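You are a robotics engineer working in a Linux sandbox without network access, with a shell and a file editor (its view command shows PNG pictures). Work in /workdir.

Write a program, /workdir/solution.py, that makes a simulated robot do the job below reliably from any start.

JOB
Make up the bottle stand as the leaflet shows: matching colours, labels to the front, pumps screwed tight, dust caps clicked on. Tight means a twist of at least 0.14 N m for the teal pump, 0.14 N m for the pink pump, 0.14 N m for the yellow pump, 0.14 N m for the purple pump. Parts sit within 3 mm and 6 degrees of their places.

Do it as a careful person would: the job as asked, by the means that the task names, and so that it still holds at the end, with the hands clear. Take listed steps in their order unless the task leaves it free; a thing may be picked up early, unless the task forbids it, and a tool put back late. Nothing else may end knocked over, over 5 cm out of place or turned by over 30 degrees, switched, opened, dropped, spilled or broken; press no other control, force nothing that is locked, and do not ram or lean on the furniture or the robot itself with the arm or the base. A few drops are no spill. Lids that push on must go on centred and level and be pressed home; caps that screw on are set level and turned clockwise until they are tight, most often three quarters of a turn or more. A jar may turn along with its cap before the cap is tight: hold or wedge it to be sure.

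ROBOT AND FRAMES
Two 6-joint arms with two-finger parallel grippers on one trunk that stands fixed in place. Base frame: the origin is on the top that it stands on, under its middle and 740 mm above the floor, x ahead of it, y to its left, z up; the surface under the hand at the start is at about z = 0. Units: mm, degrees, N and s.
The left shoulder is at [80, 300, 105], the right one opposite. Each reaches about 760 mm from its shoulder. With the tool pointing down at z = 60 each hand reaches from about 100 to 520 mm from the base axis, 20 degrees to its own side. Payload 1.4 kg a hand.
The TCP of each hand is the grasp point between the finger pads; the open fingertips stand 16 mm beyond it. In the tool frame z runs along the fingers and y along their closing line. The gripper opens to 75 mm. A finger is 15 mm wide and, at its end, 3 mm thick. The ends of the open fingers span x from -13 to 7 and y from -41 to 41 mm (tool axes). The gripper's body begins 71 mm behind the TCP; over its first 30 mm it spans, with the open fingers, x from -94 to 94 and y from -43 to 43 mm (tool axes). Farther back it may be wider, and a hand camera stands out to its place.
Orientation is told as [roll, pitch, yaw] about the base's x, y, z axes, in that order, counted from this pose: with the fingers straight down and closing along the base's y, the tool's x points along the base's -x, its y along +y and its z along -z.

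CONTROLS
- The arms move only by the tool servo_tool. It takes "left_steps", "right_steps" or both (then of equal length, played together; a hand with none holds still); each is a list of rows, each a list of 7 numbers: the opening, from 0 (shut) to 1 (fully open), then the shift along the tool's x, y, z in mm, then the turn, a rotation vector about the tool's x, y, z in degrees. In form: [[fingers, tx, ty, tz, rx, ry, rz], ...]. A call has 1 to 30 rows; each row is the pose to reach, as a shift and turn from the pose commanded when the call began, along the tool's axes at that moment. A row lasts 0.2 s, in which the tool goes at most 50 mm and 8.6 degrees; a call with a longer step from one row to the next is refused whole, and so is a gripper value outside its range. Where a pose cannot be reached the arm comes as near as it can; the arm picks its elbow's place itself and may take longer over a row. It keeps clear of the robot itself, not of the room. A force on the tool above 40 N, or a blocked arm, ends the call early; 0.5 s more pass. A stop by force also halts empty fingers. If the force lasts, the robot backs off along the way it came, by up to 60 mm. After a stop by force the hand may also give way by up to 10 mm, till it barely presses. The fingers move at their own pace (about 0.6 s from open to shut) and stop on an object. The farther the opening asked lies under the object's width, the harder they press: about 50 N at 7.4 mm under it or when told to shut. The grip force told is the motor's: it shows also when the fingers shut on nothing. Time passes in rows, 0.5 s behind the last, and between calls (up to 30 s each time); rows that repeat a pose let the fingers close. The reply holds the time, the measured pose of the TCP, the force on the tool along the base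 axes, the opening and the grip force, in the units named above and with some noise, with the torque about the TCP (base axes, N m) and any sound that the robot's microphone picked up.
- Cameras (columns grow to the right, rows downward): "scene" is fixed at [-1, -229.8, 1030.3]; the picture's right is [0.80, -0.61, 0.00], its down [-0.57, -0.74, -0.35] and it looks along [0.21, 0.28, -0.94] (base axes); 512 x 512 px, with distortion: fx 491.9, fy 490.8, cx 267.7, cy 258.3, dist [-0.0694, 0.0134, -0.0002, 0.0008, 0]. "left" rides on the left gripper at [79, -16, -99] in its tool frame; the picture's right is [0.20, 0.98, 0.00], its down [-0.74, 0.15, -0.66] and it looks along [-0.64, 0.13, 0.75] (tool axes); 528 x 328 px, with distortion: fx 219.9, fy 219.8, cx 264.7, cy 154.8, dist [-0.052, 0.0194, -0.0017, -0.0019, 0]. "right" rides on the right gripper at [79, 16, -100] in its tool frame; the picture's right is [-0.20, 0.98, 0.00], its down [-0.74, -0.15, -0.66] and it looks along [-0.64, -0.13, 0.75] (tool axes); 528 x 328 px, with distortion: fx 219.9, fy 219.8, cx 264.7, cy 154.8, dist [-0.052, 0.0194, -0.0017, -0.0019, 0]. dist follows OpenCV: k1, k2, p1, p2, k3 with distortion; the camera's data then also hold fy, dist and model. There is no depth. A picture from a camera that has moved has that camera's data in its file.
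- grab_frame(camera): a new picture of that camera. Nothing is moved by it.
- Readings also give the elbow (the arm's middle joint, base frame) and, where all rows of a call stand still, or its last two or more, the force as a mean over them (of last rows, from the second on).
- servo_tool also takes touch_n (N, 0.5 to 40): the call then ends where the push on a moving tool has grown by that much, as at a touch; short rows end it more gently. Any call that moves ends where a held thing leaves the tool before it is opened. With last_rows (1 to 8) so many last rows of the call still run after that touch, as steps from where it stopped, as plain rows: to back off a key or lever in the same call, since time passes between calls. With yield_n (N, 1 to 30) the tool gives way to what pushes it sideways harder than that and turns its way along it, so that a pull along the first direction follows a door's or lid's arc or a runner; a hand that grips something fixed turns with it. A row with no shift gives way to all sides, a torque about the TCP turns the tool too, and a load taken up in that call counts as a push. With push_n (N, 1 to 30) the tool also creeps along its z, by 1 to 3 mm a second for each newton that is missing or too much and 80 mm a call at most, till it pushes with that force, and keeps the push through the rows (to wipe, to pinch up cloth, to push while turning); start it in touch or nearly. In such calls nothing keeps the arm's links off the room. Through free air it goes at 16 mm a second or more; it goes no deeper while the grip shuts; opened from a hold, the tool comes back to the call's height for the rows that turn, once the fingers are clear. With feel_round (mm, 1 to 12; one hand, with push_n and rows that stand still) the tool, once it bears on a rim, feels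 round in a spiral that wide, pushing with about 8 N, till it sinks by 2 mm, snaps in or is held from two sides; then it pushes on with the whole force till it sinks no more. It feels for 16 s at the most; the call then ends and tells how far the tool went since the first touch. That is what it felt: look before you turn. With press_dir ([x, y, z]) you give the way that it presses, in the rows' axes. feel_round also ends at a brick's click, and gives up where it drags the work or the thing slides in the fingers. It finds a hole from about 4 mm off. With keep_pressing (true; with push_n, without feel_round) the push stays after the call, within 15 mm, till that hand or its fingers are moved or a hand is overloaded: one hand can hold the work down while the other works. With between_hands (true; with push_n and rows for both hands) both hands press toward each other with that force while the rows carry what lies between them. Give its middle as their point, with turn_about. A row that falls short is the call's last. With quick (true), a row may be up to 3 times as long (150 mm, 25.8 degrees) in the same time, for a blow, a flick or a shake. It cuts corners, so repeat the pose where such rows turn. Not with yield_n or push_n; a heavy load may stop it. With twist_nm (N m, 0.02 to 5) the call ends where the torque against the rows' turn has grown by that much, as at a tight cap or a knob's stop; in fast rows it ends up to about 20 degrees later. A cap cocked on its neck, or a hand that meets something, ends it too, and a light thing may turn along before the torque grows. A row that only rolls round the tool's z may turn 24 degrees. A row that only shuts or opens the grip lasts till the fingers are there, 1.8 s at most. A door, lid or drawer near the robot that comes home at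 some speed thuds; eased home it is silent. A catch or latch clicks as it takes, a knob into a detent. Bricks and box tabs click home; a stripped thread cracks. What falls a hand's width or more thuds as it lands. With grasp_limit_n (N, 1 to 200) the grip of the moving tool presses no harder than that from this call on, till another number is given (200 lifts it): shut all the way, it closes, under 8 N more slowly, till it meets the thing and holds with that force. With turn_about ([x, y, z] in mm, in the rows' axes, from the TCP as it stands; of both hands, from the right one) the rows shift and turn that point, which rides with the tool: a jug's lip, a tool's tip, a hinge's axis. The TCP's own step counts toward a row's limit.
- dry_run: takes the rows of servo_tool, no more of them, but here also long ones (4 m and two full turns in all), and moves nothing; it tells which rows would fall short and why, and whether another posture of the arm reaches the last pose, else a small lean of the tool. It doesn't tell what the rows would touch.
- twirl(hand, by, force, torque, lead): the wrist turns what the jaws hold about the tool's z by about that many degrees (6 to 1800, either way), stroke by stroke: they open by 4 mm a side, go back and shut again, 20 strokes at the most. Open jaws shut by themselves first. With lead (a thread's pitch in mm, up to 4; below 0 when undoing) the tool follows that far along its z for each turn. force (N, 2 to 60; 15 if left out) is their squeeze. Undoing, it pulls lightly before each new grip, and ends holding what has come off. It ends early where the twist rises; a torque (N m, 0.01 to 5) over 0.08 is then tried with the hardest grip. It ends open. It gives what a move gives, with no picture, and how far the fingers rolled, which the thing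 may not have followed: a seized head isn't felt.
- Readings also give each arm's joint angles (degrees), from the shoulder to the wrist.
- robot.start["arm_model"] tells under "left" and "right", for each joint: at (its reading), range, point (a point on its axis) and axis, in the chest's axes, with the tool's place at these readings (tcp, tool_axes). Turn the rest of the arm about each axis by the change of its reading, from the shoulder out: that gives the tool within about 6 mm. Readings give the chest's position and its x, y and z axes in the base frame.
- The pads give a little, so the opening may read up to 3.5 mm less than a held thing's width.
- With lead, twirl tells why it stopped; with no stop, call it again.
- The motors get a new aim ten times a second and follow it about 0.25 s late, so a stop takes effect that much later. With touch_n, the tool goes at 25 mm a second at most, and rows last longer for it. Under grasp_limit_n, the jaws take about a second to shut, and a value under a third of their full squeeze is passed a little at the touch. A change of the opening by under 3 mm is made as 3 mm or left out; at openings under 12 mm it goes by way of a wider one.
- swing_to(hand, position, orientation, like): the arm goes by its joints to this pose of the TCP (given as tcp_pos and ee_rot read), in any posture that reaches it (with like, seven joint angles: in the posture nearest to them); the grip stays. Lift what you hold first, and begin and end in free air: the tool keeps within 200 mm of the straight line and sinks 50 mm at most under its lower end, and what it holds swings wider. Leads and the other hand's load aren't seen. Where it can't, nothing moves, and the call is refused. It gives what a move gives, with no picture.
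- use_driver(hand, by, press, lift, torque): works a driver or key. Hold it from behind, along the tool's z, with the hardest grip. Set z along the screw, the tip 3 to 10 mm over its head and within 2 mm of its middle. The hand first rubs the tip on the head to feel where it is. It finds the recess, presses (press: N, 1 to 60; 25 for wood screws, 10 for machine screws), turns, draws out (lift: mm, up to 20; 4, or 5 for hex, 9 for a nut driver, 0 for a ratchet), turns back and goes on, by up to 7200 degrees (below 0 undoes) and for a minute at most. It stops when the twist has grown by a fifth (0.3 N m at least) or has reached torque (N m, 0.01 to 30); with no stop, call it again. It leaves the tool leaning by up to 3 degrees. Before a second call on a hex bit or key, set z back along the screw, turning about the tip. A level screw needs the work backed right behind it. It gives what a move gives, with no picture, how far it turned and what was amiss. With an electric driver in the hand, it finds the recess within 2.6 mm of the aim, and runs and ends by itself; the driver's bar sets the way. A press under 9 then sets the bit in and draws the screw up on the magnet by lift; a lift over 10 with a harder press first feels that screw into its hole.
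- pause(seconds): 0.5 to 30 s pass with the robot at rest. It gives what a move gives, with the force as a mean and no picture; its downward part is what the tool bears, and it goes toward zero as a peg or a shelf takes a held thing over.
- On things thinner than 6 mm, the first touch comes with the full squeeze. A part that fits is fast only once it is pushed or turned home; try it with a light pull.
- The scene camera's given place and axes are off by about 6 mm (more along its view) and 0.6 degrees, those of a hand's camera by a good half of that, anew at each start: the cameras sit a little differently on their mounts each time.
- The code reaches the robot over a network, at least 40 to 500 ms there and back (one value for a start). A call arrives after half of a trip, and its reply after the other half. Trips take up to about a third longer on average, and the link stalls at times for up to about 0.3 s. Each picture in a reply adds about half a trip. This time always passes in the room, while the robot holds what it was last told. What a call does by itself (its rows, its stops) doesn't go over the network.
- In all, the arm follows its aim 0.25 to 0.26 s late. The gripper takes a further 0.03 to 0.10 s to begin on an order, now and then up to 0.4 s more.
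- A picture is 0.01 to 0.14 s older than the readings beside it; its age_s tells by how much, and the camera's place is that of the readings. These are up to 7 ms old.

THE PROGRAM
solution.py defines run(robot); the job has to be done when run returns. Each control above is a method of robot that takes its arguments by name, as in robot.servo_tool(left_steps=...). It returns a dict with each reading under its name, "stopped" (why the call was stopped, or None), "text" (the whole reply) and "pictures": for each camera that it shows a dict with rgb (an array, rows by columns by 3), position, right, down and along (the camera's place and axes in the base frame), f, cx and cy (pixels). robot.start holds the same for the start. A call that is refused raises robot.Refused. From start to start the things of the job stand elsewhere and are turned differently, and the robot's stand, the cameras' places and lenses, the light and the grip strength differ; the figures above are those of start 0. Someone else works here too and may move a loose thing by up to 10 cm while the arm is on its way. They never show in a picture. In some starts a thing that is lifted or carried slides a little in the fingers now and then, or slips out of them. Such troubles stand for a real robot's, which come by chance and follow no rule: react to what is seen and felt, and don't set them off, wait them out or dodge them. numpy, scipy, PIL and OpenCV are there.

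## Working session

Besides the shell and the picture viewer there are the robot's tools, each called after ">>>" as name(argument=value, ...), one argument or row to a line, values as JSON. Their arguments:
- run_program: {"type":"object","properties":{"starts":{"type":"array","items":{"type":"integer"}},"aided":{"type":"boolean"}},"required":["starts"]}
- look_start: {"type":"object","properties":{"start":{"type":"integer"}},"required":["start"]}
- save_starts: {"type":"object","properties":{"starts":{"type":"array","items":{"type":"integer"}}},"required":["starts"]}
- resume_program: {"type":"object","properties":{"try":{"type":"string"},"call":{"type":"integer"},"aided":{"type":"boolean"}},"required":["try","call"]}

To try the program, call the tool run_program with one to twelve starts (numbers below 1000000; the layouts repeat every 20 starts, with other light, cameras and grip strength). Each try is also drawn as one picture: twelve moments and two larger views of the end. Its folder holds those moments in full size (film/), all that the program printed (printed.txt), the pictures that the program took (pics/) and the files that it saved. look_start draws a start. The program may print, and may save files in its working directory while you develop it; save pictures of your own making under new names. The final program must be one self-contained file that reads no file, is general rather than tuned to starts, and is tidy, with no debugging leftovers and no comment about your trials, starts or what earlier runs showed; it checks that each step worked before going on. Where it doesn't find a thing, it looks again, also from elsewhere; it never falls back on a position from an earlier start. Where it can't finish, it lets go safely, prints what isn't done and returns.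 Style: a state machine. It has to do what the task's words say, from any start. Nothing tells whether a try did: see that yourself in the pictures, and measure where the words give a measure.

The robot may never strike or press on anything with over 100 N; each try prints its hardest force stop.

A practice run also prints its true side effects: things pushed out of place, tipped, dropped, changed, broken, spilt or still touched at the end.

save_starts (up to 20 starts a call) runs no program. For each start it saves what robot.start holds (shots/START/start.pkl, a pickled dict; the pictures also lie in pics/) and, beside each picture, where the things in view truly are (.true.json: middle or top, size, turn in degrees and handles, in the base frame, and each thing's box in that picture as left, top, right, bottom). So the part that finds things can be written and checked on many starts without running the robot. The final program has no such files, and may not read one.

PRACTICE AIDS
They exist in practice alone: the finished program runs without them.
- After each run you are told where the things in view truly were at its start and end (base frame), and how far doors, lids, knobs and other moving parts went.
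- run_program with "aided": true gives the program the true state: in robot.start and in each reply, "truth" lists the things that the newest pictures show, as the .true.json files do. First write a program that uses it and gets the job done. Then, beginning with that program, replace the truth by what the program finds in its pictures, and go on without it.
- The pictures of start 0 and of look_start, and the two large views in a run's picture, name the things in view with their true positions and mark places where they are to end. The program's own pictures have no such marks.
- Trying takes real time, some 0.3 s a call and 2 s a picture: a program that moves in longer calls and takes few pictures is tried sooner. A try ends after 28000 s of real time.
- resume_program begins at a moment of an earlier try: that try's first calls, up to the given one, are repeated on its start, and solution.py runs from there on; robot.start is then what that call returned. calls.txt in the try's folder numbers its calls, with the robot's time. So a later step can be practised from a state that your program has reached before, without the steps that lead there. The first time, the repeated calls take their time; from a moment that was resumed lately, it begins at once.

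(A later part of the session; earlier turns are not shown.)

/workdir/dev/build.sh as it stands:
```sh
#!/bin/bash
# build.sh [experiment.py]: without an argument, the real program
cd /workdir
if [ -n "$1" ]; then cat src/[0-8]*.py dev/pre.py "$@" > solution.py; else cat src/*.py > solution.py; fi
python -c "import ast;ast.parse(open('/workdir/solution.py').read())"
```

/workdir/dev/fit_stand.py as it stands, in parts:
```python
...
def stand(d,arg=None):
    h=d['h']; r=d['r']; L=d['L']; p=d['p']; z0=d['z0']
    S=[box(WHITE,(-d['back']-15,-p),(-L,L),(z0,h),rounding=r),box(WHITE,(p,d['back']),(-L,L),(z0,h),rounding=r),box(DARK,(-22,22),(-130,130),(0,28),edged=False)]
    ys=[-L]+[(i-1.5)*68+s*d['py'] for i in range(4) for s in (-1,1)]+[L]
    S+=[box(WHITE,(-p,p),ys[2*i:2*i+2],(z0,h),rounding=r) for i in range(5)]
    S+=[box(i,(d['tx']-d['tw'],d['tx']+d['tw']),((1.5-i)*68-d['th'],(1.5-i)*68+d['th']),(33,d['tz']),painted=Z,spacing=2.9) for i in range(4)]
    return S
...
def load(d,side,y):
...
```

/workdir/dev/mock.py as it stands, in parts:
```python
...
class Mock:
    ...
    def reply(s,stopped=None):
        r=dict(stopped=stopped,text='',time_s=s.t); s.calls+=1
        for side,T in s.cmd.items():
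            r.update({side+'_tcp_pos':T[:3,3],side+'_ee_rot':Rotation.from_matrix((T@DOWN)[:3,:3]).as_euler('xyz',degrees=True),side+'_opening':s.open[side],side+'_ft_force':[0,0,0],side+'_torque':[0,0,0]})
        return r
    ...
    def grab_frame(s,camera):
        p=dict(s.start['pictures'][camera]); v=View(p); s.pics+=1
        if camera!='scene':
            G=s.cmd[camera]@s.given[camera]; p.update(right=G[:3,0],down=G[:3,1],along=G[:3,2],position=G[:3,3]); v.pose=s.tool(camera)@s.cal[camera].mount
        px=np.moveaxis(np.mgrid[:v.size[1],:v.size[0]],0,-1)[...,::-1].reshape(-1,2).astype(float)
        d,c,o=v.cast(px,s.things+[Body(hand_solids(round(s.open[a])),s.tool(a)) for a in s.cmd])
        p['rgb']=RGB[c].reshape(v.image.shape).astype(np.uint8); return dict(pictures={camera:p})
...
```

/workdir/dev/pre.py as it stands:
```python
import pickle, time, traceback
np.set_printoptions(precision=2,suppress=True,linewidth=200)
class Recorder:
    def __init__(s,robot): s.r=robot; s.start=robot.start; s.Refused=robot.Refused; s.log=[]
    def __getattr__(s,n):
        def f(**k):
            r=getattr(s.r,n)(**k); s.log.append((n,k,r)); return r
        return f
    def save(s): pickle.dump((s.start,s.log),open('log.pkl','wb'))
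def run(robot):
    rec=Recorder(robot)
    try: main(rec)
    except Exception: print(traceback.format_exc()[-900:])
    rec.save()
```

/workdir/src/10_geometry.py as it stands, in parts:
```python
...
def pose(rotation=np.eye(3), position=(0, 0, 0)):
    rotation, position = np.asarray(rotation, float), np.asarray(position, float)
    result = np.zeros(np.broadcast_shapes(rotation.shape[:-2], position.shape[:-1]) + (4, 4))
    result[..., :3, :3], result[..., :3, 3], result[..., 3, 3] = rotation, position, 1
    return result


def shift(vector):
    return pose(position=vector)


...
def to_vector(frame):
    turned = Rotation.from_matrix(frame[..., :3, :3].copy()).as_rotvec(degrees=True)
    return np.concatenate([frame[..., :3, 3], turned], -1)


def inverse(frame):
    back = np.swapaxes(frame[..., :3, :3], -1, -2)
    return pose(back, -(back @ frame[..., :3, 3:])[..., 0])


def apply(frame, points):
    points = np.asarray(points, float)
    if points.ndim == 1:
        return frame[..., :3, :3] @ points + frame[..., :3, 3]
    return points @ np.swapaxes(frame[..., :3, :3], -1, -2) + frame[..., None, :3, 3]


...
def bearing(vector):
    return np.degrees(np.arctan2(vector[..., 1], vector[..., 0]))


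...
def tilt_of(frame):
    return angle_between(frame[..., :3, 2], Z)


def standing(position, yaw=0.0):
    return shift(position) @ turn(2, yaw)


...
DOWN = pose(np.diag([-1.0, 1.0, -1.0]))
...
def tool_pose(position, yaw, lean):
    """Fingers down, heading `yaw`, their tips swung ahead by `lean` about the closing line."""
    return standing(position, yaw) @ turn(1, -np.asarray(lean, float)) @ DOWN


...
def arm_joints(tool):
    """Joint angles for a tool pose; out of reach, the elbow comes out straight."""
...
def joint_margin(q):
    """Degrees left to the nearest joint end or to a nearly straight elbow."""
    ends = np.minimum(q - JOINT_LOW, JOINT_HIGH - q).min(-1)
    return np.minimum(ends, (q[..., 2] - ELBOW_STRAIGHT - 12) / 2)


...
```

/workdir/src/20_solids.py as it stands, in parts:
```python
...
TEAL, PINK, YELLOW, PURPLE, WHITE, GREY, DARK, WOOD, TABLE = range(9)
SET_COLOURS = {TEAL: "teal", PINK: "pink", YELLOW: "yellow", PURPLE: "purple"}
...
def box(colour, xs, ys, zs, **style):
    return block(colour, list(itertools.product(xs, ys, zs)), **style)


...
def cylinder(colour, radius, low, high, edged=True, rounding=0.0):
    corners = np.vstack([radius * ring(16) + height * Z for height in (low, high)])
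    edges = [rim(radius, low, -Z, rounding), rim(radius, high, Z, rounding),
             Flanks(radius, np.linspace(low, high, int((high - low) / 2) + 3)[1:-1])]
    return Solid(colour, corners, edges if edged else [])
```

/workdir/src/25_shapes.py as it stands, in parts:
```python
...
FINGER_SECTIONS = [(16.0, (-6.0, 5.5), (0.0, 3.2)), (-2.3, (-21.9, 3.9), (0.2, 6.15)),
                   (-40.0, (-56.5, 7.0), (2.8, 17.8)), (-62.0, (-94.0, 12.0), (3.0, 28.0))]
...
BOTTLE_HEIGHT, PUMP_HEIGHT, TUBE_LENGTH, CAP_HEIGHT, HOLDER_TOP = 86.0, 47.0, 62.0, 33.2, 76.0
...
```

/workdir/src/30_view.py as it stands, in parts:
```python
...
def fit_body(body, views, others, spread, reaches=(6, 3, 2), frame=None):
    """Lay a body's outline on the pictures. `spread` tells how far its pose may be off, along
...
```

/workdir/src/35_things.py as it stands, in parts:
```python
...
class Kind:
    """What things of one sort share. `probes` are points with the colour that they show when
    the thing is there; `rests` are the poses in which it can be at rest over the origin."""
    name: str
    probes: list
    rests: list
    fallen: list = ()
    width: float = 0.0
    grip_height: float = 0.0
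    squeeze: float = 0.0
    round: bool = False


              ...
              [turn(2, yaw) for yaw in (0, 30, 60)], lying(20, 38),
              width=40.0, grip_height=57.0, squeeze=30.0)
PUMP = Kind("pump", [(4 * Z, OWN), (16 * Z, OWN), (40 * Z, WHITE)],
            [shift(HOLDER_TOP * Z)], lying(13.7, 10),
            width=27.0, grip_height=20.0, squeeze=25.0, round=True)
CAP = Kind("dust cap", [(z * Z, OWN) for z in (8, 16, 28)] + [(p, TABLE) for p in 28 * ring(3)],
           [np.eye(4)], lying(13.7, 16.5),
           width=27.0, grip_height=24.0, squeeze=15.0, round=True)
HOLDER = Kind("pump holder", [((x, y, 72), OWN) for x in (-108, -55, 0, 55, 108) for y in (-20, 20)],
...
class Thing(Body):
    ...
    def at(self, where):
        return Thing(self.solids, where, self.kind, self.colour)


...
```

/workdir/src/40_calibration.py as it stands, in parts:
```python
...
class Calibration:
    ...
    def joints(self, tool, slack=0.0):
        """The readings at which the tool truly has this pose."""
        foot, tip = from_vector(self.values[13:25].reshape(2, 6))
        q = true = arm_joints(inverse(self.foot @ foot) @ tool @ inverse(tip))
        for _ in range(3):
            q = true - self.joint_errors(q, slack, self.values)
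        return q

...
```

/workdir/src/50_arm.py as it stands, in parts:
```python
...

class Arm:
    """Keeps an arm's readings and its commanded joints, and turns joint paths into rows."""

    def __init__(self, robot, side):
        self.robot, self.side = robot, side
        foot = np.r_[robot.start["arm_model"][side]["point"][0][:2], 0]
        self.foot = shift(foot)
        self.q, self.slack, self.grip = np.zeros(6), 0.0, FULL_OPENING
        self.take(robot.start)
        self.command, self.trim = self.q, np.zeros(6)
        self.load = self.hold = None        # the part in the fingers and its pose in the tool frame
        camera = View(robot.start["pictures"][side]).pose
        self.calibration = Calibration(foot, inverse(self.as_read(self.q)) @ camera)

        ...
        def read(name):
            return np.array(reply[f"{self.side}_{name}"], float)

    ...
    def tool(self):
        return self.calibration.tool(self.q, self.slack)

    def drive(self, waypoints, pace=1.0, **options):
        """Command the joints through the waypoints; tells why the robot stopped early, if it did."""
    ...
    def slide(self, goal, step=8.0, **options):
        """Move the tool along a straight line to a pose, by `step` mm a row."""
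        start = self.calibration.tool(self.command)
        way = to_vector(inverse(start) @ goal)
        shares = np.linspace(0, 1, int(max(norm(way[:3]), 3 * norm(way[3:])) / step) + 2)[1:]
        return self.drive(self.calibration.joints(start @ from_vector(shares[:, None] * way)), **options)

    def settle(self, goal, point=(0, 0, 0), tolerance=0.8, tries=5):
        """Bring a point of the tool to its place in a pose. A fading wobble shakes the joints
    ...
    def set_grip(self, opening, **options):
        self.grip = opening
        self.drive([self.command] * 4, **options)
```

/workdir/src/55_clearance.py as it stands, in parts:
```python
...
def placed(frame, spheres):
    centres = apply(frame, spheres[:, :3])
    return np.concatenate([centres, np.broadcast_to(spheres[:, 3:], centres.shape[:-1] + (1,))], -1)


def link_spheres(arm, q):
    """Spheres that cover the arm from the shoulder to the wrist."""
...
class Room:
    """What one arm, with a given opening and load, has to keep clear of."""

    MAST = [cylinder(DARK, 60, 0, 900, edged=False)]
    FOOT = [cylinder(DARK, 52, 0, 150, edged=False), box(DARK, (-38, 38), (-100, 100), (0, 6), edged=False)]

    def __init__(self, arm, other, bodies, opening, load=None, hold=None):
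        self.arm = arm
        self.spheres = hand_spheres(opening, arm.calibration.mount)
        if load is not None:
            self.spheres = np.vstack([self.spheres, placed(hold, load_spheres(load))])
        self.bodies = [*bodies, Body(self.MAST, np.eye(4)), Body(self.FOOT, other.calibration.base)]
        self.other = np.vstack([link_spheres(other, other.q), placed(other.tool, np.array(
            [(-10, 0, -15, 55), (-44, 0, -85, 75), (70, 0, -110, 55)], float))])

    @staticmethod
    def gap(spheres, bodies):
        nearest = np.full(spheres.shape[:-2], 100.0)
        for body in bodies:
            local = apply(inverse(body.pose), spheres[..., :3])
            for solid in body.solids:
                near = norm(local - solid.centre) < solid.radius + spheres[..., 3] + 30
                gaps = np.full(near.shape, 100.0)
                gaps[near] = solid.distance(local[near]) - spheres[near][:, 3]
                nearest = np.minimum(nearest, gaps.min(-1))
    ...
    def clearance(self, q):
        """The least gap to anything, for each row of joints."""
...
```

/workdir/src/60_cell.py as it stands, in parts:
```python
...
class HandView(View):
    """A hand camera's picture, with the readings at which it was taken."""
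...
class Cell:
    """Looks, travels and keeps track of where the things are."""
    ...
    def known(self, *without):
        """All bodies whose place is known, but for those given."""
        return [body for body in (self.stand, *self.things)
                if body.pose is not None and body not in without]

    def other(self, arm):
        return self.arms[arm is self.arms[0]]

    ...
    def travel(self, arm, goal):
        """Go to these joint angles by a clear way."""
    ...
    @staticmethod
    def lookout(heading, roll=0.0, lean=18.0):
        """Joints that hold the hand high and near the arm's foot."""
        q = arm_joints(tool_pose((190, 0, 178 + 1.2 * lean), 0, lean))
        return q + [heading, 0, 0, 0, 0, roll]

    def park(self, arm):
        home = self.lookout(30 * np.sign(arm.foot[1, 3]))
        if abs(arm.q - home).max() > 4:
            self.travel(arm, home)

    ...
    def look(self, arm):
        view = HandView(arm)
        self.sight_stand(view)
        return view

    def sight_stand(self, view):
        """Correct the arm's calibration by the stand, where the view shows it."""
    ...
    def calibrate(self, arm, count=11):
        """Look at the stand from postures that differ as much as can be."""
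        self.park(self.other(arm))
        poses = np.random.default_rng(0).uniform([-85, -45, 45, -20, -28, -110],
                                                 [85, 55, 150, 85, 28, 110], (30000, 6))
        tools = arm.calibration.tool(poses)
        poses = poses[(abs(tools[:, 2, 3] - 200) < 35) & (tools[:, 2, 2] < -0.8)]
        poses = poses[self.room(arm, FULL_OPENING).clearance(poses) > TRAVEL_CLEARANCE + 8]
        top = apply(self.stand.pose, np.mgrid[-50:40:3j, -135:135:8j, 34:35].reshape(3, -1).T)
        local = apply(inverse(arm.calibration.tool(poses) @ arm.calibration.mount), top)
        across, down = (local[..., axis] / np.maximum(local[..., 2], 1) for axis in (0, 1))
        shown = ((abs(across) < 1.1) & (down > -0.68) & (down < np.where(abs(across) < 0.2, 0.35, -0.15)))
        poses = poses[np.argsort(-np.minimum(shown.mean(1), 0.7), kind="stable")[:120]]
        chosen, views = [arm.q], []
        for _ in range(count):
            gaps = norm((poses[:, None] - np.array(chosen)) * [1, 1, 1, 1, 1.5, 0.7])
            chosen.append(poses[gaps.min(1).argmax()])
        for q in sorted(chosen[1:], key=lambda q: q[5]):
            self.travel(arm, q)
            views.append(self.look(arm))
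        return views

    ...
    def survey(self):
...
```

View /workdir/tmp/a.png

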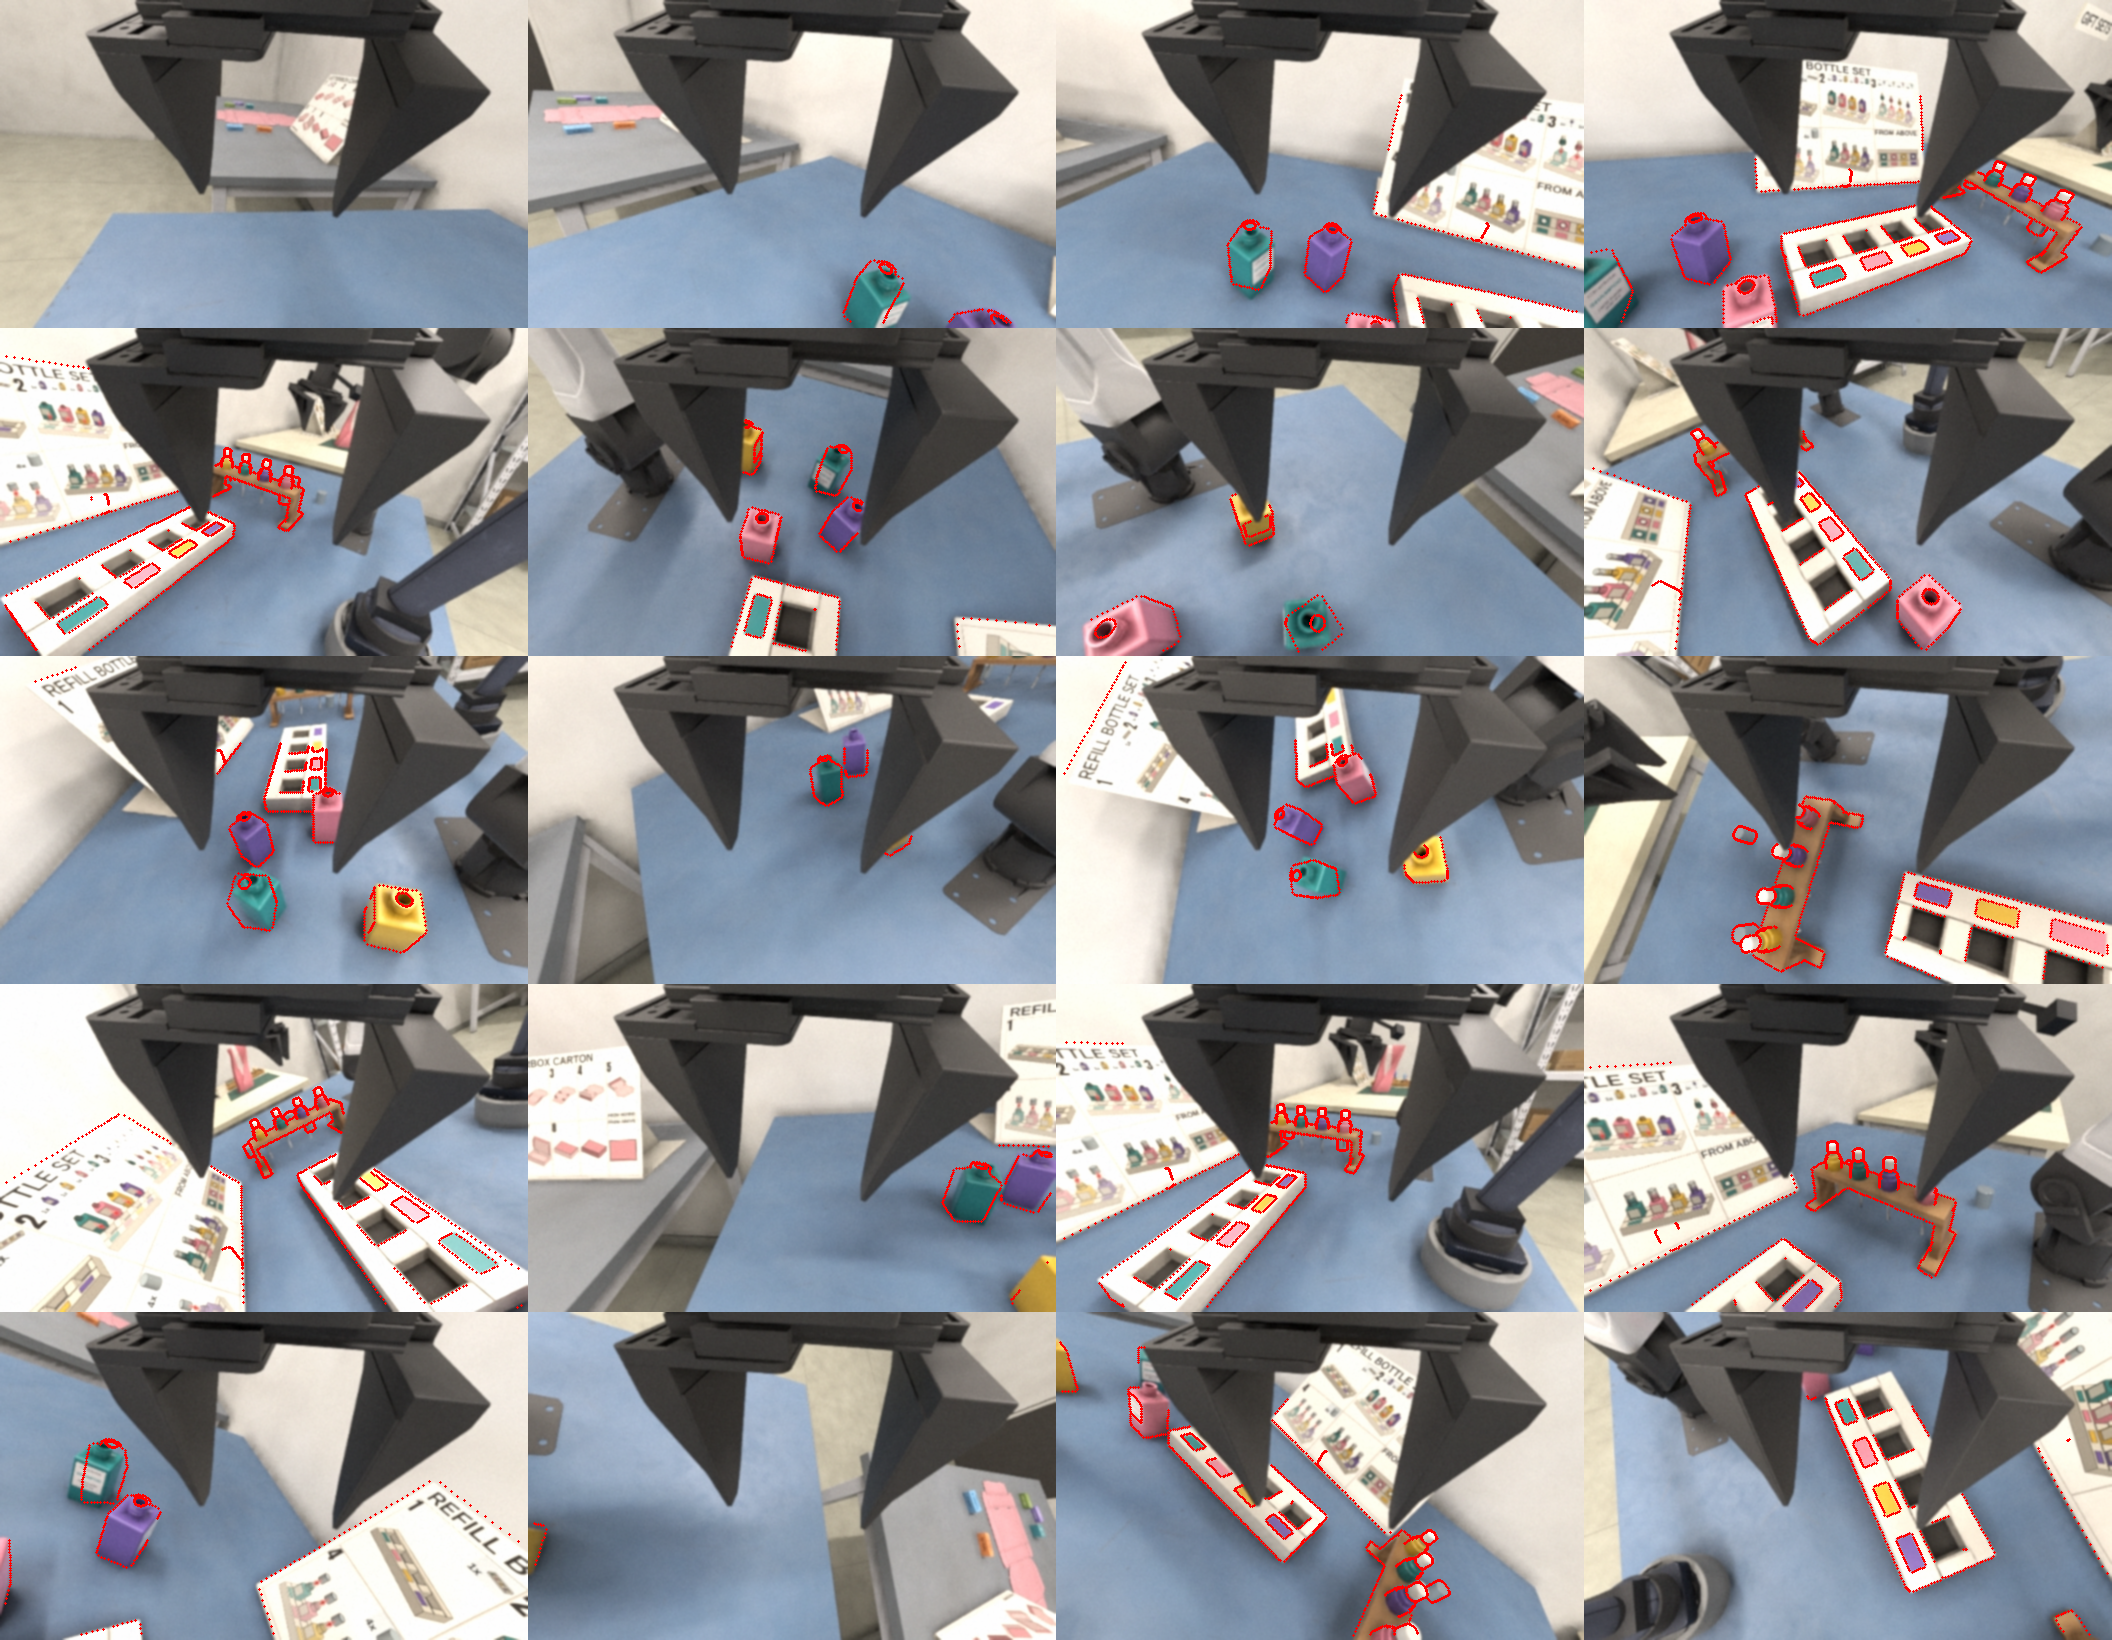

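```bash
cd /workdir && python - <<'E'
s=open('/workdir/src/60_cell.py').read()
s=s.replace('''        poses = poses[np.argsort(-np.minimum(shown.mean(1), 0.7), kind="stable")[:120]]
''','''        poses = poses[shown.mean(1) >= 0.75 * shown.mean(1).max()]
''').replace("(30000, 6)","(80000, 6)")
open('/workdir/src/60_cell.py','w').write(s)
s=open('/workdir/src/55_clearance.py').read()
s=s.replace("MAST = [cylinder(DARK, 60, 0, 900, edged=False)]","MAST = [cylinder(DARK, 60, 0, 150, edged=False), box(DARK, (-40, 30), (-110, 110), (150, 900), edged=False)]")
open('/workdir/src/55_clearance.py','w').write(s)
s=open('/workdir/src/35_things.py').read()
s=s.replace("grip_height: float = 0.0","tip_height: float = 0.0     # of the fingertips on it, when gripped\n    height: float = 0.0").replace("grip_height=57.0","tip_height=42.0, height=BOTTLE_HEIGHT").replace("grip_height=20.0","tip_height=4.0, height=PUMP_HEIGHT").replace("grip_height=24.0","tip_height=11.0, height=CAP_HEIGHT")
open('/workdir/src/35_things.py','w').write(s)
E
cat > src/65_planning.py <<'E'
# ---------------------------------------------------------------------------
# Choosing an arm and a grasp
# ---------------------------------------------------------------------------

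PAD = np.array([-2.5, 0.0, 8.0])        # middle of the finger pads in the tool frame
FINGER_GAP = 9.0                        # on each side of a part, before gripping and after letting go
HOVER = 16.0                            # under a carried part, before it is let down
LEANS = (0, 8, 15, 22, 28, 34, 40, -10, -20)


@dataclass
class Plan:
    arm: Arm
    grasp: np.ndarray       # the tool in the part's frame
    goal: np.ndarray        # the part's pose at the end
    cost: float


def raised(frame, heights):
    return shift(np.multiply.outer(heights, Z)) @ frame


def grasps_of(kind, lean):
    """The grasps with one lean, all round a part."""
    tips = tool_pose((0, 0, 0), 0, lean) @ shift(-PAD)
    dip = -apply(tips, [(x, 0, z) for z, xs, _ in FINGER_SECTIONS[:1] for x in xs])[:, 2].min()
    yaws = np.arange(0, 360, 15 if kind.round else 90)
    return standing((kind.tip_height + dip) * Z, yaws) @ tips


def rise_off(kind):
    """How far open fingers have to rise to be clear above a part."""
    return kind.height - kind.tip_height + 12


def strain(room, tools, top):
    """How hard it is for an arm to move between each pose and `top` mm above it; inf if it can't."""
    q = room.arm.calibration.joints(raised(tools[:, None], [0, 8, top / 2, top]))
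    margin = joint_margin(q).min(1)
    cost = np.full(len(tools), np.inf)
    able = np.flatnonzero(margin > 0)
    gaps = room.clearance(q[able])
    cost[able] = (np.where(gaps.min(1) > 1.5, 0, np.inf) + 2 * np.exp(-margin[able] / 3)
                  + 6 * np.exp(-gaps[:, 1:].min(1).clip(0) / 4) + (q[able, 0, 5] / 130) ** 2)
    return cost


def plans_for(cell, thing, goals, lift, drop, without=()):
    """The ways of taking a part up by `lift` and letting it down by `drop` into one of the goals."""
    kind, plans = thing.kind, []
    for arm in cell.arms:
        room = cell.room(arm, kind.width + 2 * FINGER_GAP, (thing, *without))
        for lean in LEANS:
            grasps = grasps_of(kind, lean)
            taking = strain(room, thing.pose @ grasps, max(lift, rise_off(kind)))
            for index in np.argsort(taking)[:1 if kind.round else None]:
                if np.isfinite(taking[index]):
                    leaving = strain(room, goals @ grasps[index], max(drop, rise_off(kind)))
                    plans += [Plan(arm, grasps[index], goal, taking[index] + cost + (lean / 22) ** 2)
                              for goal, cost in zip(goals, leaving) if np.isfinite(cost)]
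    return sorted(plans, key=lambda plan: plan.cost)


E
python - <<'E'
s=open('/workdir/src/55_clearance.py').read()
s=s.replace("link_spheres(other, other.q), placed(other.tool, np.array(\n","link_spheres(other, other.home), placed(other.calibration.tool(other.home), np.array(\n")
open('/workdir/src/55_clearance.py','w').write(s)
s=open('/workdir/src/60_cell.py').read()
a=s.index("    @staticmethod\n    def lookout"); b=s.index("    def park")
s=s[:a]+s[b:]
s=s.replace("        home = self.lookout(30 * np.sign(arm.foot[1, 3]))\n","").replace("arm.q - home","arm.q - arm.home").replace("self.travel(arm, home)","self.travel(arm, arm.home)").replace("self.lookout","lookout")
open('/workdir/src/60_cell.py','w').write(s)
s=open('/workdir/src/50_arm.py').read()
s=s.replace("class Arm:",'''def lookout(heading, roll=0.0, lean=18.0):
    """Joints that hold a hand high and near its arm's foot."""
    return arm_joints(tool_pose((190, 0, 178 + 1.2 * lean), 0, lean)) + [heading, 0, 0, 0, 0, roll]


class Arm:''').replace("        self.foot = shift(foot)\n","        self.foot, self.home = shift(foot), lookout(30 * np.sign(foot[1]))\n")
open('/workdir/src/50_arm.py','w').write(s)
E
cat >> dev/pre.py <<'E'
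CID={v:k for k,v in SET_COLOURS.items()}
def tr(robot,cam,*words):
    T=robot.grab_frame(camera=cam)['truth']; return [(t['name'][:8],t['centre'],t['yaw'],t['tilt'],t['foot_top_z']) for t in T if all(w in t['name'] for w in words)]
def dump(c,name):
    import copy
    pickle.dump(dict(n=len(c.robot.log),stand=c.stand.pose,things=[t.pose for t in c.things],arms=[dict(command=a.command,trim=a.trim,grip=a.grip,slack=a.slack,hold=a.hold,load=c.things.index(a.load) if a.load else None,cal=dict(a.calibration.__dict__)) for a in c.arms]),open(name+'.pkl','wb')); print('dump',name,len(c.robot.log))
def restore(robot,d):
    for cam in ('left','right'): robot.start.setdefault('pictures',{})[cam]=robot.grab_frame(camera=cam)['pictures'][cam]
    robot.start['arm_model']={s:{'point':[[60,y,0]]} for s,y in (('left',300),('right',-300))}
    c=Cell(robot); c.surveyed=True; c.stand.pose=d['stand']
    for t,p in zip(c.things,d['things']): t.pose=p
    for a,e in zip(c.arms,d['arms']):
        a.calibration.__dict__.update(e.pop('cal')); a.__dict__.update(e); a.load=None if a.load is None else c.things[a.load]
    return c
E
cat > dev/sk.py <<'E'
def st(a,tag,ref): print(tag,to_vector(inverse(ref)@(a.tool@a.hold if a.hold is not None else a.tool@DOWN)).round(1),'o%.1f'%a.opening,a.force,a.torque[2],a.reply['stopped'] or '',[l for l in a.reply['text'].split('\n') if not l.startswith(('left','right','chest','time'))] or '')
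def pick(c,p,t,lift):
    a=p.arm; c.park(c.other(a)); k=t.kind; a.grip=k.width+2*FINGER_GAP
    c.travel(a,a.calibration.joints(raised(t.pose@p.grasp,rise_off(k)))); v=c.look(a)
    f=fit_body(t,[v],c.known(t),(3,3,.5,.2,.2,0 if k.round else 4)); print(t.name,a.side,'lean %.0f'%(180-tilt_of(p.grasp)),'fit',to_vector(inverse(t.pose)@f.pose),f.support); t.pose=f.pose
    a.slide(t.pose@p.grasp); a.settle(t.pose@p.grasp,tolerance=1.2); a.set_grip(0,grasp_limit_n=k.squeeze); a.load,a.hold=t,inverse(a.tool)@t.pose; st(a,'grip',t.pose)
    a.slide(raised(t.pose@p.grasp,lift)); t.pose=None
def inhand(c,a):
    v=HandView(a); t=a.load; f=fit_body(t.at(v.tool@a.hold),[v],[],(2,1,2,.5,2,1),frame=v.tool); h=inverse(v.tool)@f.pose; print(' inhand',to_vector(h@inverse(a.hold)),f.matched,f.expected); a.hold=h
    v.robot_parts.append(t.at(f.pose)); c.sight_stand(v); return v
def above(c,p,drop):
    a=p.arm; c.travel(a,a.calibration.joints(raised(p.goal,drop+HOVER)@inverse(a.hold))); inhand(c,a)
def down(a,goal,h,**k): a.slide(raised(goal,h)@inverse(a.hold),4,**k); st(a,' down%d'%h,goal)
def letgo(c,a):
    t=a.load; t.pose=a.tool@a.hold; a.load=a.hold=None; a.set_grip(t.kind.width+2*FINGER_GAP); a.slide(raised(a.tool,rise_off(t.kind)))
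E
cat > dev/e6.py <<'E'
def main(robot):
    c=Cell(robot); c.survey(); T=robot.grab_frame(camera='scene')['truth']
    S=[t for t in T if t['name']=='bottle stand'][0]; W=c.stand.pose@shift(-np.array([320,S['centre'][1],0]))
    for t in T:
        if 'refill' in t['name']: c.bottles[CID[t['name'].split()[0]]].pose=W@standing(t['centre'][:2]+[0],t['yaw']+90)
    for x in c.caps: x.pose=None
    for x,t in zip(c.caps,[t for t in T if 'cap' in t['name']]): x.pose=W@standing(t['centre'][:2]+[0])
    dump(c,'s0')
    for b in c.bottles:
        goal=c.stand.pose@shift([0,(1.5-b.colour)*68,2]); P=plans_for(c,b,goal[None],30,34+HOVER)
        if not P: print('no plan',b.name); continue
        p=P[0]; a=p.arm; pick(c,p,b,40); above(c,p,32)
        print(' settle',a.settle(raised(goal,37)@inverse(a.hold),a.hold[:3,3])); down(a,goal,24)
        if (a.tool@a.hold)[2,3]<31: down(a,goal,-8); down(a,goal,0)
        letgo(c,a); print(tr(robot,a.side,'refill',SET_COLOURS[b.colour]))
    dump(c,'s1')
E
dev/build.sh dev/sk.py dev/e6.py
```

```text
(no output)
```

>>> run_program(
  starts=[5],
  aided=true,
)

```text
start 5: the program ran to its end; ended at 336 s after 166 calls; force stops 0; side effects: none; picture: runs/008_start5/film.png
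truly, at the start (base frame, mm): teal refill bottle middle [473.0, 283.0, 43.0], turned -60.0 degrees; pink refill bottle middle [215.0, 223.0, 43.0], turned -140.0 degrees; yellow refill bottle middle [302.0, 238.0, 43.0], turned -105.0 degrees; purple refill bottle middle [443.0, 112.0, 43.0], turned -121.0 degrees; teal pump middle [301.0, -210.0, 69.0], turned -91.0 degrees; dust cap middle [238.0, -324.0, 17.0], turned -35.0 degrees; pink pump middle [192.0, -208.0, 69.0], turned -91.0 degrees; yellow pump middle [356.0, -211.0, 69.0], turned -91.0 degrees; dust cap middle [385.0, -342.0, 17.0], turned -112.0 degrees; purple pump middle [247.0, -209.0, 69.0], turned -91.0 degrees; dust cap middle [301.0, -401.0, 17.0], turned -100.0 degrees; pump holder middle [274.0, -210.0, 38.0], turned -1.0 degrees; bottle stand middle [312.0, 0.0, 17.0], turned -90.0 degrees; bottle stand leaflet middle [594.0, 6.0, 133.0], turned -91.0 degrees
truly, at the end (base frame, mm): teal refill bottle middle [320.0, 102.0, 55.0], turned -89.0 degrees; yellow refill bottle middle [320.0, -34.0, 55.0], turned -90.0 degrees; purple refill bottle middle [320.0, -102.0, 55.0], turned -90.0 degrees; teal pump middle [301.0, -210.0, 69.0], turned -91.0 degrees; dust cap middle [238.0, -324.0, 17.0], turned -35.0 degrees; pink pump middle [192.0, -208.0, 69.0], turned -91.0 degrees; dust cap middle [189.0, -421.0, 17.0], turned -88.0 degrees; yellow pump middle [356.0, -211.0, 69.0], turned -91.0 degrees; dust cap middle [385.0, -342.0, 17.0], turned -112.0 degrees; purple pump middle [247.0, -209.0, 69.0], turned -91.0 degrees; dust cap middle [301.0, -401.0, 17.0], turned -100.0 degrees; pump holder middle [274.0, -210.0, 38.0], turned -1.0 degrees; bottle stand middle [313.0, 0.0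, 17.0], turned -90.0 degrees; bottle stand leaflet middle [594.0, 6.0, 133.0], turned -91.0 degrees
dump s0 99
teal bottle left lean 8 fit [-0.36  0.94 -1.17  0.13 -0.14 -1.25] 0.9337349397590361
grip [0. 0. 0. 0. 0. 0.] o39.4 [-1.5  0.1 -0.4] -0.01  
 inhand [-0.94  0.24  0.92  0.04  0.4   0.3 ] 132 153
 settle 0.6336597584386319
 down24 [ 0.1 -0.5 26.2  0.   0.   0. ] o39.4 [ 0.8 -0.7  1. ] -0.02  
 down-8 [ 0.9 -0.6  8.4 -0.4 -0.7 -0. ] o39.4 [ 1.7 -1.4 11.1] 0.0  
 down0 [ 1.  -0.4  8.9 -0.4 -0.7  0. ] o39.4 [-2.3  1.4  4.1] 0.0  
[('teal ref', [320.0, 102.0, 55.0], -89.0, 0, [12.0, 98.0])]
pink bottle left lean 0 fit [-0.18 -0.55  0.21 -0.12  0.17  1.01] 0.9098360655737705
grip [-0. -0.  0. -0. -0.  0.] o39.4 [-0.9  0.3  1.3] 0.03  
 inhand [ 0.31  0.39  3.1  -0.3  -1.47  0.36] 89 98
 settle 0.5031980973118358
 down24 [ 0.2 -0.2 24.6  0.   0.1  0.1] o39.4 [ 0.6 -0.2 -0.2] -0.01  
 down-8 [ 0.7 -0.3  8.2 -0.3 -0.2  0.2] o39.4 [ 2.8 -4.  10.3] -0.02  
 down0 [ 0.7  0.1  8.8 -0.3 -0.2  0.1] o39.4 [-1.6  1.7  3.6] 0.0  
[('pink ref', [320.0, 34.0, 55.0], -90.0, 0, [12.0, 98.0])]
yellow bottle left lean 8 fit [-0.05 -0.05 -0.34 -0.21  0.17  0.07] 0.9016393442622951
grip [ 0.  0. -0. -0.  0.  0.] o39.4 [-0.4  0.  -0.5] 0.03  
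 inhand [ 0.07 -0.4  -0.45  0.07 -0.15 -0.09] 78 108
 settle 0.5496212699636776
 down24 [ 0.6  0.  23.9  0.2  0.2  0. ] o39.4 [ 0.6 -1.1 -0.1] 0.0  
 down-8 [ 0.3  0.4  8.4 -0.7 -0.4  0.1] o39.4 [-1.9  2.   5.6] 0.02  
 down0 [ 0.4  0.5  8.9 -0.7 -0.5  0.1] o39.4 [-2.6  2.  -0.1] -0.01  
[('yellow r', [320.0, -34.0, 55.0], -90.0, 0, [12.0, 98.0])]
purple bottle left lean 15 fit [-0.71  1.72 -0.29 -0.03 -0.02 -1.8 ] 0.6370967741935484
grip [ 0. -0.  0.  0.  0. -0.] o39.4 [ 0.  -0.2 -0.7] -0.03  
 inhand [-1.78 -0.47  1.19  0.59 -0.51 -0.15] 65 111
 settle 1.0883107846981759
 down24 [ 0.2  1.  20.3  0.3  0.3  0.2] o39.4 [ 1.1 -1.7  0.6] 0.02  
 down-8 [ 0.3  1.   9.1 -0.6 -0.4  0.3] o39.4 [ 2.6 -3.1  8.5] 0.01  
 down0 [ 0.   0.9  9.3 -0.6 -0.4  0.2] o39.4 [-3.4  4.6  1.5] -0.01  
[('purple r', [320.0, -102.0, 55.0], -90.0, 0, [12.0, 98.0])]
dump s1 166
```

```bash
cd /workdir && tail -3 runs/008_start5/calls.txt | cut -c1-200; cat > dev/e7.py <<'E'
def main(robot):
    print([k for k in robot.start])
    robot.start.update(robot.pause(seconds=.5))
    c=restore(robot,pickle.load(open('/workdir/runs/008_start5/s1.pkl','rb')))
    for b in c.bottles: b.pose=c.stand.pose@shift([0,(1.5-b.colour)*68,12])
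    for k in range(4):
        seat=c.bottles[k].pose@standing(72*Z,np.arange(0,360,15)); P=plans_for(c,c.pumps[k],seat,68,76+10); print(k,[(p.arm.side,round(180-tilt_of(p.grasp)),round(p.cost,1)) for p in P[:1]])
    t=c.pumps[3]; p=P[0]; a=p.arm; goal=p.goal
    pick(c,p,t,70); above(c,p,70)
    print(' settle',a.settle(raised(goal,82)@inverse(a.hold),apply(a.hold,-62*Z))); inhand(c,a); down(a,goal,66); down(a,goal,22); inhand(c,a)
    a.settle(raised(goal,20)@inverse(a.hold))
    for h in (12,8,4,0,-4): down(a,goal,h)
    print(tr(robot,a.side,'purple'))
    letgo(c,a); print(tr(robot,a.side,'purple')); dump(c,'s2')
E
dev/build.sh dev/sk.py dev/e7.py
```

```text
164 332.5 s servo_tool
165 335.1 s servo_tool
166 335.4 s grab_frame
```

>>> resume_program(
  try="008_start5",
  call=166,
  aided=true,
)

```text
start 5: the program ran to its end; ended at 383 s after 27 calls; force stops 0; side effects: none; picture: runs/009_start5/film.png
truly, at the start (base frame, mm): teal refill bottle middle [473.0, 283.0, 43.0], turned -60.0 degrees; pink refill bottle middle [215.0, 223.0, 43.0], turned -140.0 degrees; yellow refill bottle middle [302.0, 238.0, 43.0], turned -105.0 degrees; purple refill bottle middle [443.0, 112.0, 43.0], turned -121.0 degrees; teal pump middle [301.0, -210.0, 69.0], turned -91.0 degrees; dust cap middle [238.0, -324.0, 17.0], turned -35.0 degrees; pink pump middle [192.0, -208.0, 69.0], turned -91.0 degrees; yellow pump middle [356.0, -211.0, 69.0], turned -91.0 degrees; dust cap middle [385.0, -342.0, 17.0], turned -112.0 degrees; purple pump middle [247.0, -209.0, 69.0], turned -91.0 degrees; dust cap middle [301.0, -401.0, 17.0], turned -100.0 degrees; pump holder middle [274.0, -210.0, 38.0], turned -1.0 degrees; bottle stand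 middle [312.0, 0.0, 17.0], turned -90.0 degrees; bottle stand leaflet middle [594.0, 6.0, 133.0], turned -91.0 degrees
truly, at the end (base frame, mm): teal refill bottle middle [320.0, 102.0, 55.0], turned -89.0 degrees; pink refill bottle middle [320.0, 34.0, 55.0], turned -90.0 degrees; yellow refill bottle middle [320.0, -34.0, 55.0], turned -90.0 degrees; purple refill bottle middle [320.0, -102.0, 55.0], turned -90.0 degrees; teal pump middle [301.0, -210.0, 69.0], turned -91.0 degrees; dust cap middle [238.0, -324.0, 17.0], turned -35.0 degrees; pink pump middle [192.0, -208.0, 69.0], turned -91.0 degrees; dust cap middle [189.0, -421.0, 17.0], turned -88.0 degrees; yellow pump middle [356.0, -211.0, 69.0], turned -91.0 degrees; dust cap middle [385.0, -342.0, 17.0], turned -112.0 degrees; purple pump middle [320.0, -102.0, 83.0], turned -72.0 degrees; dust cap middle [301.0, -401.0, 17.0], turned -100.0 degrees; pump holder middle [274.0, -210.0, 38.0], turned -1.0 degrees; bottle stand middle [313.0, 0.0, 17.0], turned -90.0 degrees; bottle stand leaflet middle [594.0, 6.0, 133.0], turned -91.0 degrees
['stopped', 'text', 'time_s', 'left_tcp_pos', 'left_ee_rot', 'left_ft_force', 'left_torque', 'left_opening', 'left_finger_force', 'left_joint angles', 'left_elbow', 'right_tcp_pos', 'right_ee_rot', 'right_ft_force', 'right_torque', 'right_opening', 'right_finger_force', 'right_joint angles', 'right_elbow', 'chest position', 'chest axes', 'taken', 'truth', 'pictures', 'arm_model']
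0 [('right', 28, np.float64(2.3))]
1 [('right', 22, np.float64(1.7))]
2 [('right', 15, np.float64(1.1))]
3 [('right', 15, np.float64(1.1))]
purple pump right lean 15 fit [ 0.51  0.36  0.56  0.01  0.07 -0.  ] 0.9130434782608695
grip [ 0.  0.  0. -0. -0.  0.] o25.9 [0.6 0.6 0. ] 0.01  
 inhand [-0.57 -0.38  0.14 -0.03  1.35  0.06] 66 77
 settle 0.5467930768577934
 inhand [-0.07 -0.04  0.09 -0.    0.27  0.  ] 69 77
 down66 [-0.2 -0.5 64.7  0.1  0.5 -0. ] o25.9 [1.9 1.2 0.6] 0.02  
 down22 [-0.5 -0.4 21.8  0.1  0.6 -0.1] o25.9 [1.  1.1 0.7] -0.05  
 inhand [ 0.22 -0.01 -0.37  0.08 -0.69 -0.09] 62 78
 down12 [-0.  -0.2 13.3 -0.1  0.  -0.1] o25.9 [ 1.5 -0.1  3.2] -0.01  
 down8 [ 0.3 -0.1 13.   0.  -0.6  0. ] o25.9 [-0.5 -0.8  3. ] -0.05  
 down4 [ 0.7  0.  12.8 -0.1 -0.7 -0. ] o25.9 [-0.2  0.   6.7] 0.0  
 down0 [ 1.1  0.  12.5 -0.  -1.1  0.1] o25.9 [0.3 0.7 9.3] -0.04  
 down-4 [ 1.7 -0.2  4.8 -0.1 -0.9  0.1] o25.9 [-0.3  0.2  6.1] -0.01  
[('purple r', [320.0, -102.0, 55.0], -90.0, 0, [12.0, 98.0]), ('purple p', [320.0, -102.0, 82.0], -72.0, 0, [28.0, 137.0])]
[('purple r', [320.0, -102.0, 55.0], -90.0, 0, [12.0, 98.0]), ('purple p', [320.0, -102.0, 83.0], -72.0, 0, [28.0, 137.0])]
dump s2 27
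```

```bash
cd /workdir && tail -2 runs/009_start5/calls.txt; sed -i '/setdefault(.pictures/d;/robot.start\[.arm_model.\]=/d' dev/pre.py; cat > dev/e8.py <<'E'
def main(robot):
    c=restore(robot,pickle.load(open('/workdir/runs/009_start5/s2.pkl','rb'))); t=c.pumps[3]; a=c.arms[1]
    P=c.bottles[3].pose@shift(78*Z); t.pose=P; h=bearing(P[:3,3]-a.foot[:3,3]); g=grasps_of(PUMP,0)[0]
    G=lambda y,z=0: P@standing(z*Z,h+y)@g
    a.grip=45; c.travel(a,a.calibration.joints(G(70,50))); c.look(a); a.slide(G(70)); z=0
    for k in range(5):
        a.settle(G(70,z)); a.set_grip(0,grasp_limit_n=10); st(a,'grip',P)
        for y in (35,0,-35,-70):
            a.drive(a.calibration.joints(np.array([G(u,z-2) for u in np.linspace(y+28,y,5)]))+a.trim); st(a,y,P)
        print(tr(robot,a.side,'purple'))
        a.set_grip(45); z-=1; a.drive(a.calibration.joints(np.array([G(u,z) for u in np.linspace(-63,70,20)]))+a.trim)
    print([t for t in robot.grab_frame(camera='right')['truth'] if 'purple p' in t['name']])
E
dev/build.sh dev/sk.py dev/e8.py
```

```text
192 382.3 s servo_tool
193 382.6 s grab_frame
```

>>> resume_program(
  try="009_start5",
  call=193,
  aided=true,
)

```text
start 5: the program ran to its end; ended at 383 s after 0 calls; force stops 0; side effects: none; picture: runs/010_start5/film.png
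truly, at the start (base frame, mm): teal refill bottle middle [473.0, 283.0, 43.0], turned -60.0 degrees; pink refill bottle middle [215.0, 223.0, 43.0], turned -140.0 degrees; yellow refill bottle middle [302.0, 238.0, 43.0], turned -105.0 degrees; purple refill bottle middle [443.0, 112.0, 43.0], turned -121.0 degrees; teal pump middle [301.0, -210.0, 69.0], turned -91.0 degrees; dust cap middle [238.0, -324.0, 17.0], turned -35.0 degrees; pink pump middle [192.0, -208.0, 69.0], turned -91.0 degrees; yellow pump middle [356.0, -211.0, 69.0], turned -91.0 degrees; dust cap middle [385.0, -342.0, 17.0], turned -112.0 degrees; purple pump middle [247.0, -209.0, 69.0], turned -91.0 degrees; dust cap middle [301.0, -401.0, 17.0], turned -100.0 degrees; pump holder middle [274.0, -210.0, 38.0], turned -1.0 degrees; bottle stand middle [312.0, 0.0, 17.0], turned -90.0 degrees; bottle stand leaflet middle [594.0, 6.0, 133.0], turned -91.0 degrees
truly, at the end (base frame, mm): teal refill bottle middle [320.0, 102.0, 55.0], turned -89.0 degrees; pink refill bottle middle [320.0, 34.0, 55.0], turned -90.0 degrees; yellow refill bottle middle [320.0, -34.0, 55.0], turned -90.0 degrees; purple refill bottle middle [320.0, -102.0, 55.0], turned -90.0 degrees; teal pump middle [301.0, -210.0, 69.0], turned -91.0 degrees; dust cap middle [238.0, -324.0, 17.0], turned -35.0 degrees; pink pump middle [192.0, -208.0, 69.0], turned -91.0 degrees; dust cap middle [189.0, -421.0, 17.0], turned -88.0 degrees; yellow pump middle [356.0, -211.0, 69.0], turned -91.0 degrees; dust cap middle [385.0, -342.0, 17.0], turned -112.0 degrees; purple pump middle [320.0, -102.0, 83.0], turned -72.0 degrees; dust cap middle [301.0, -401.0, 17.0], turned -100.0 degrees; pump holder middle [274.0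, -210.0, 38.0], turned -1.0 degrees; bottle stand middle [313.0, 0.0, 17.0], turned -90.0 degrees; bottle stand leaflet middle [594.0, 6.0, 133.0], turned -91.0 degrees
Traceback (most recent call last):
  File "solution.py", line 1284, in run
    try: main(rec)
         ~~~~^^^^^
  File "solution.py", line 1315, in main
    c=restore(robot,pickle.load(open('/workdir/runs/009_start5/s2.pkl','rb'))); t=c.pumps[3]; a=c.arms[1]
  File "solution.py", line 1294, in restore
    c=Cell(robot); c.surveyed=True; c.stand.pose=d['stand']
  File "solution.py", line 1067, in __init__
    self.arms = [Arm(robot, "left"), Arm(robot, "right")]
                 ~~~^^^^^^^^^^^^^^^
  File "solution.py", line 848, in __init__
    camera = View(robot.start["pictures"][side]).pose
                  ~~~~~~~~~~~~~~~~~~~~~~~^^^^^^
KeyError: 'left'
```

```bash
cd /workdir && sed -i "s/^def restore(robot,d):/def restore(robot,d):\n    for cam in ('left','right'): robot.start.setdefault('pictures',{})[cam]=robot.grab_frame(camera=cam)['pictures'][cam]/" dev/pre.py; dev/build.sh dev/sk.py dev/e8.py
```

```text
(no output)
```

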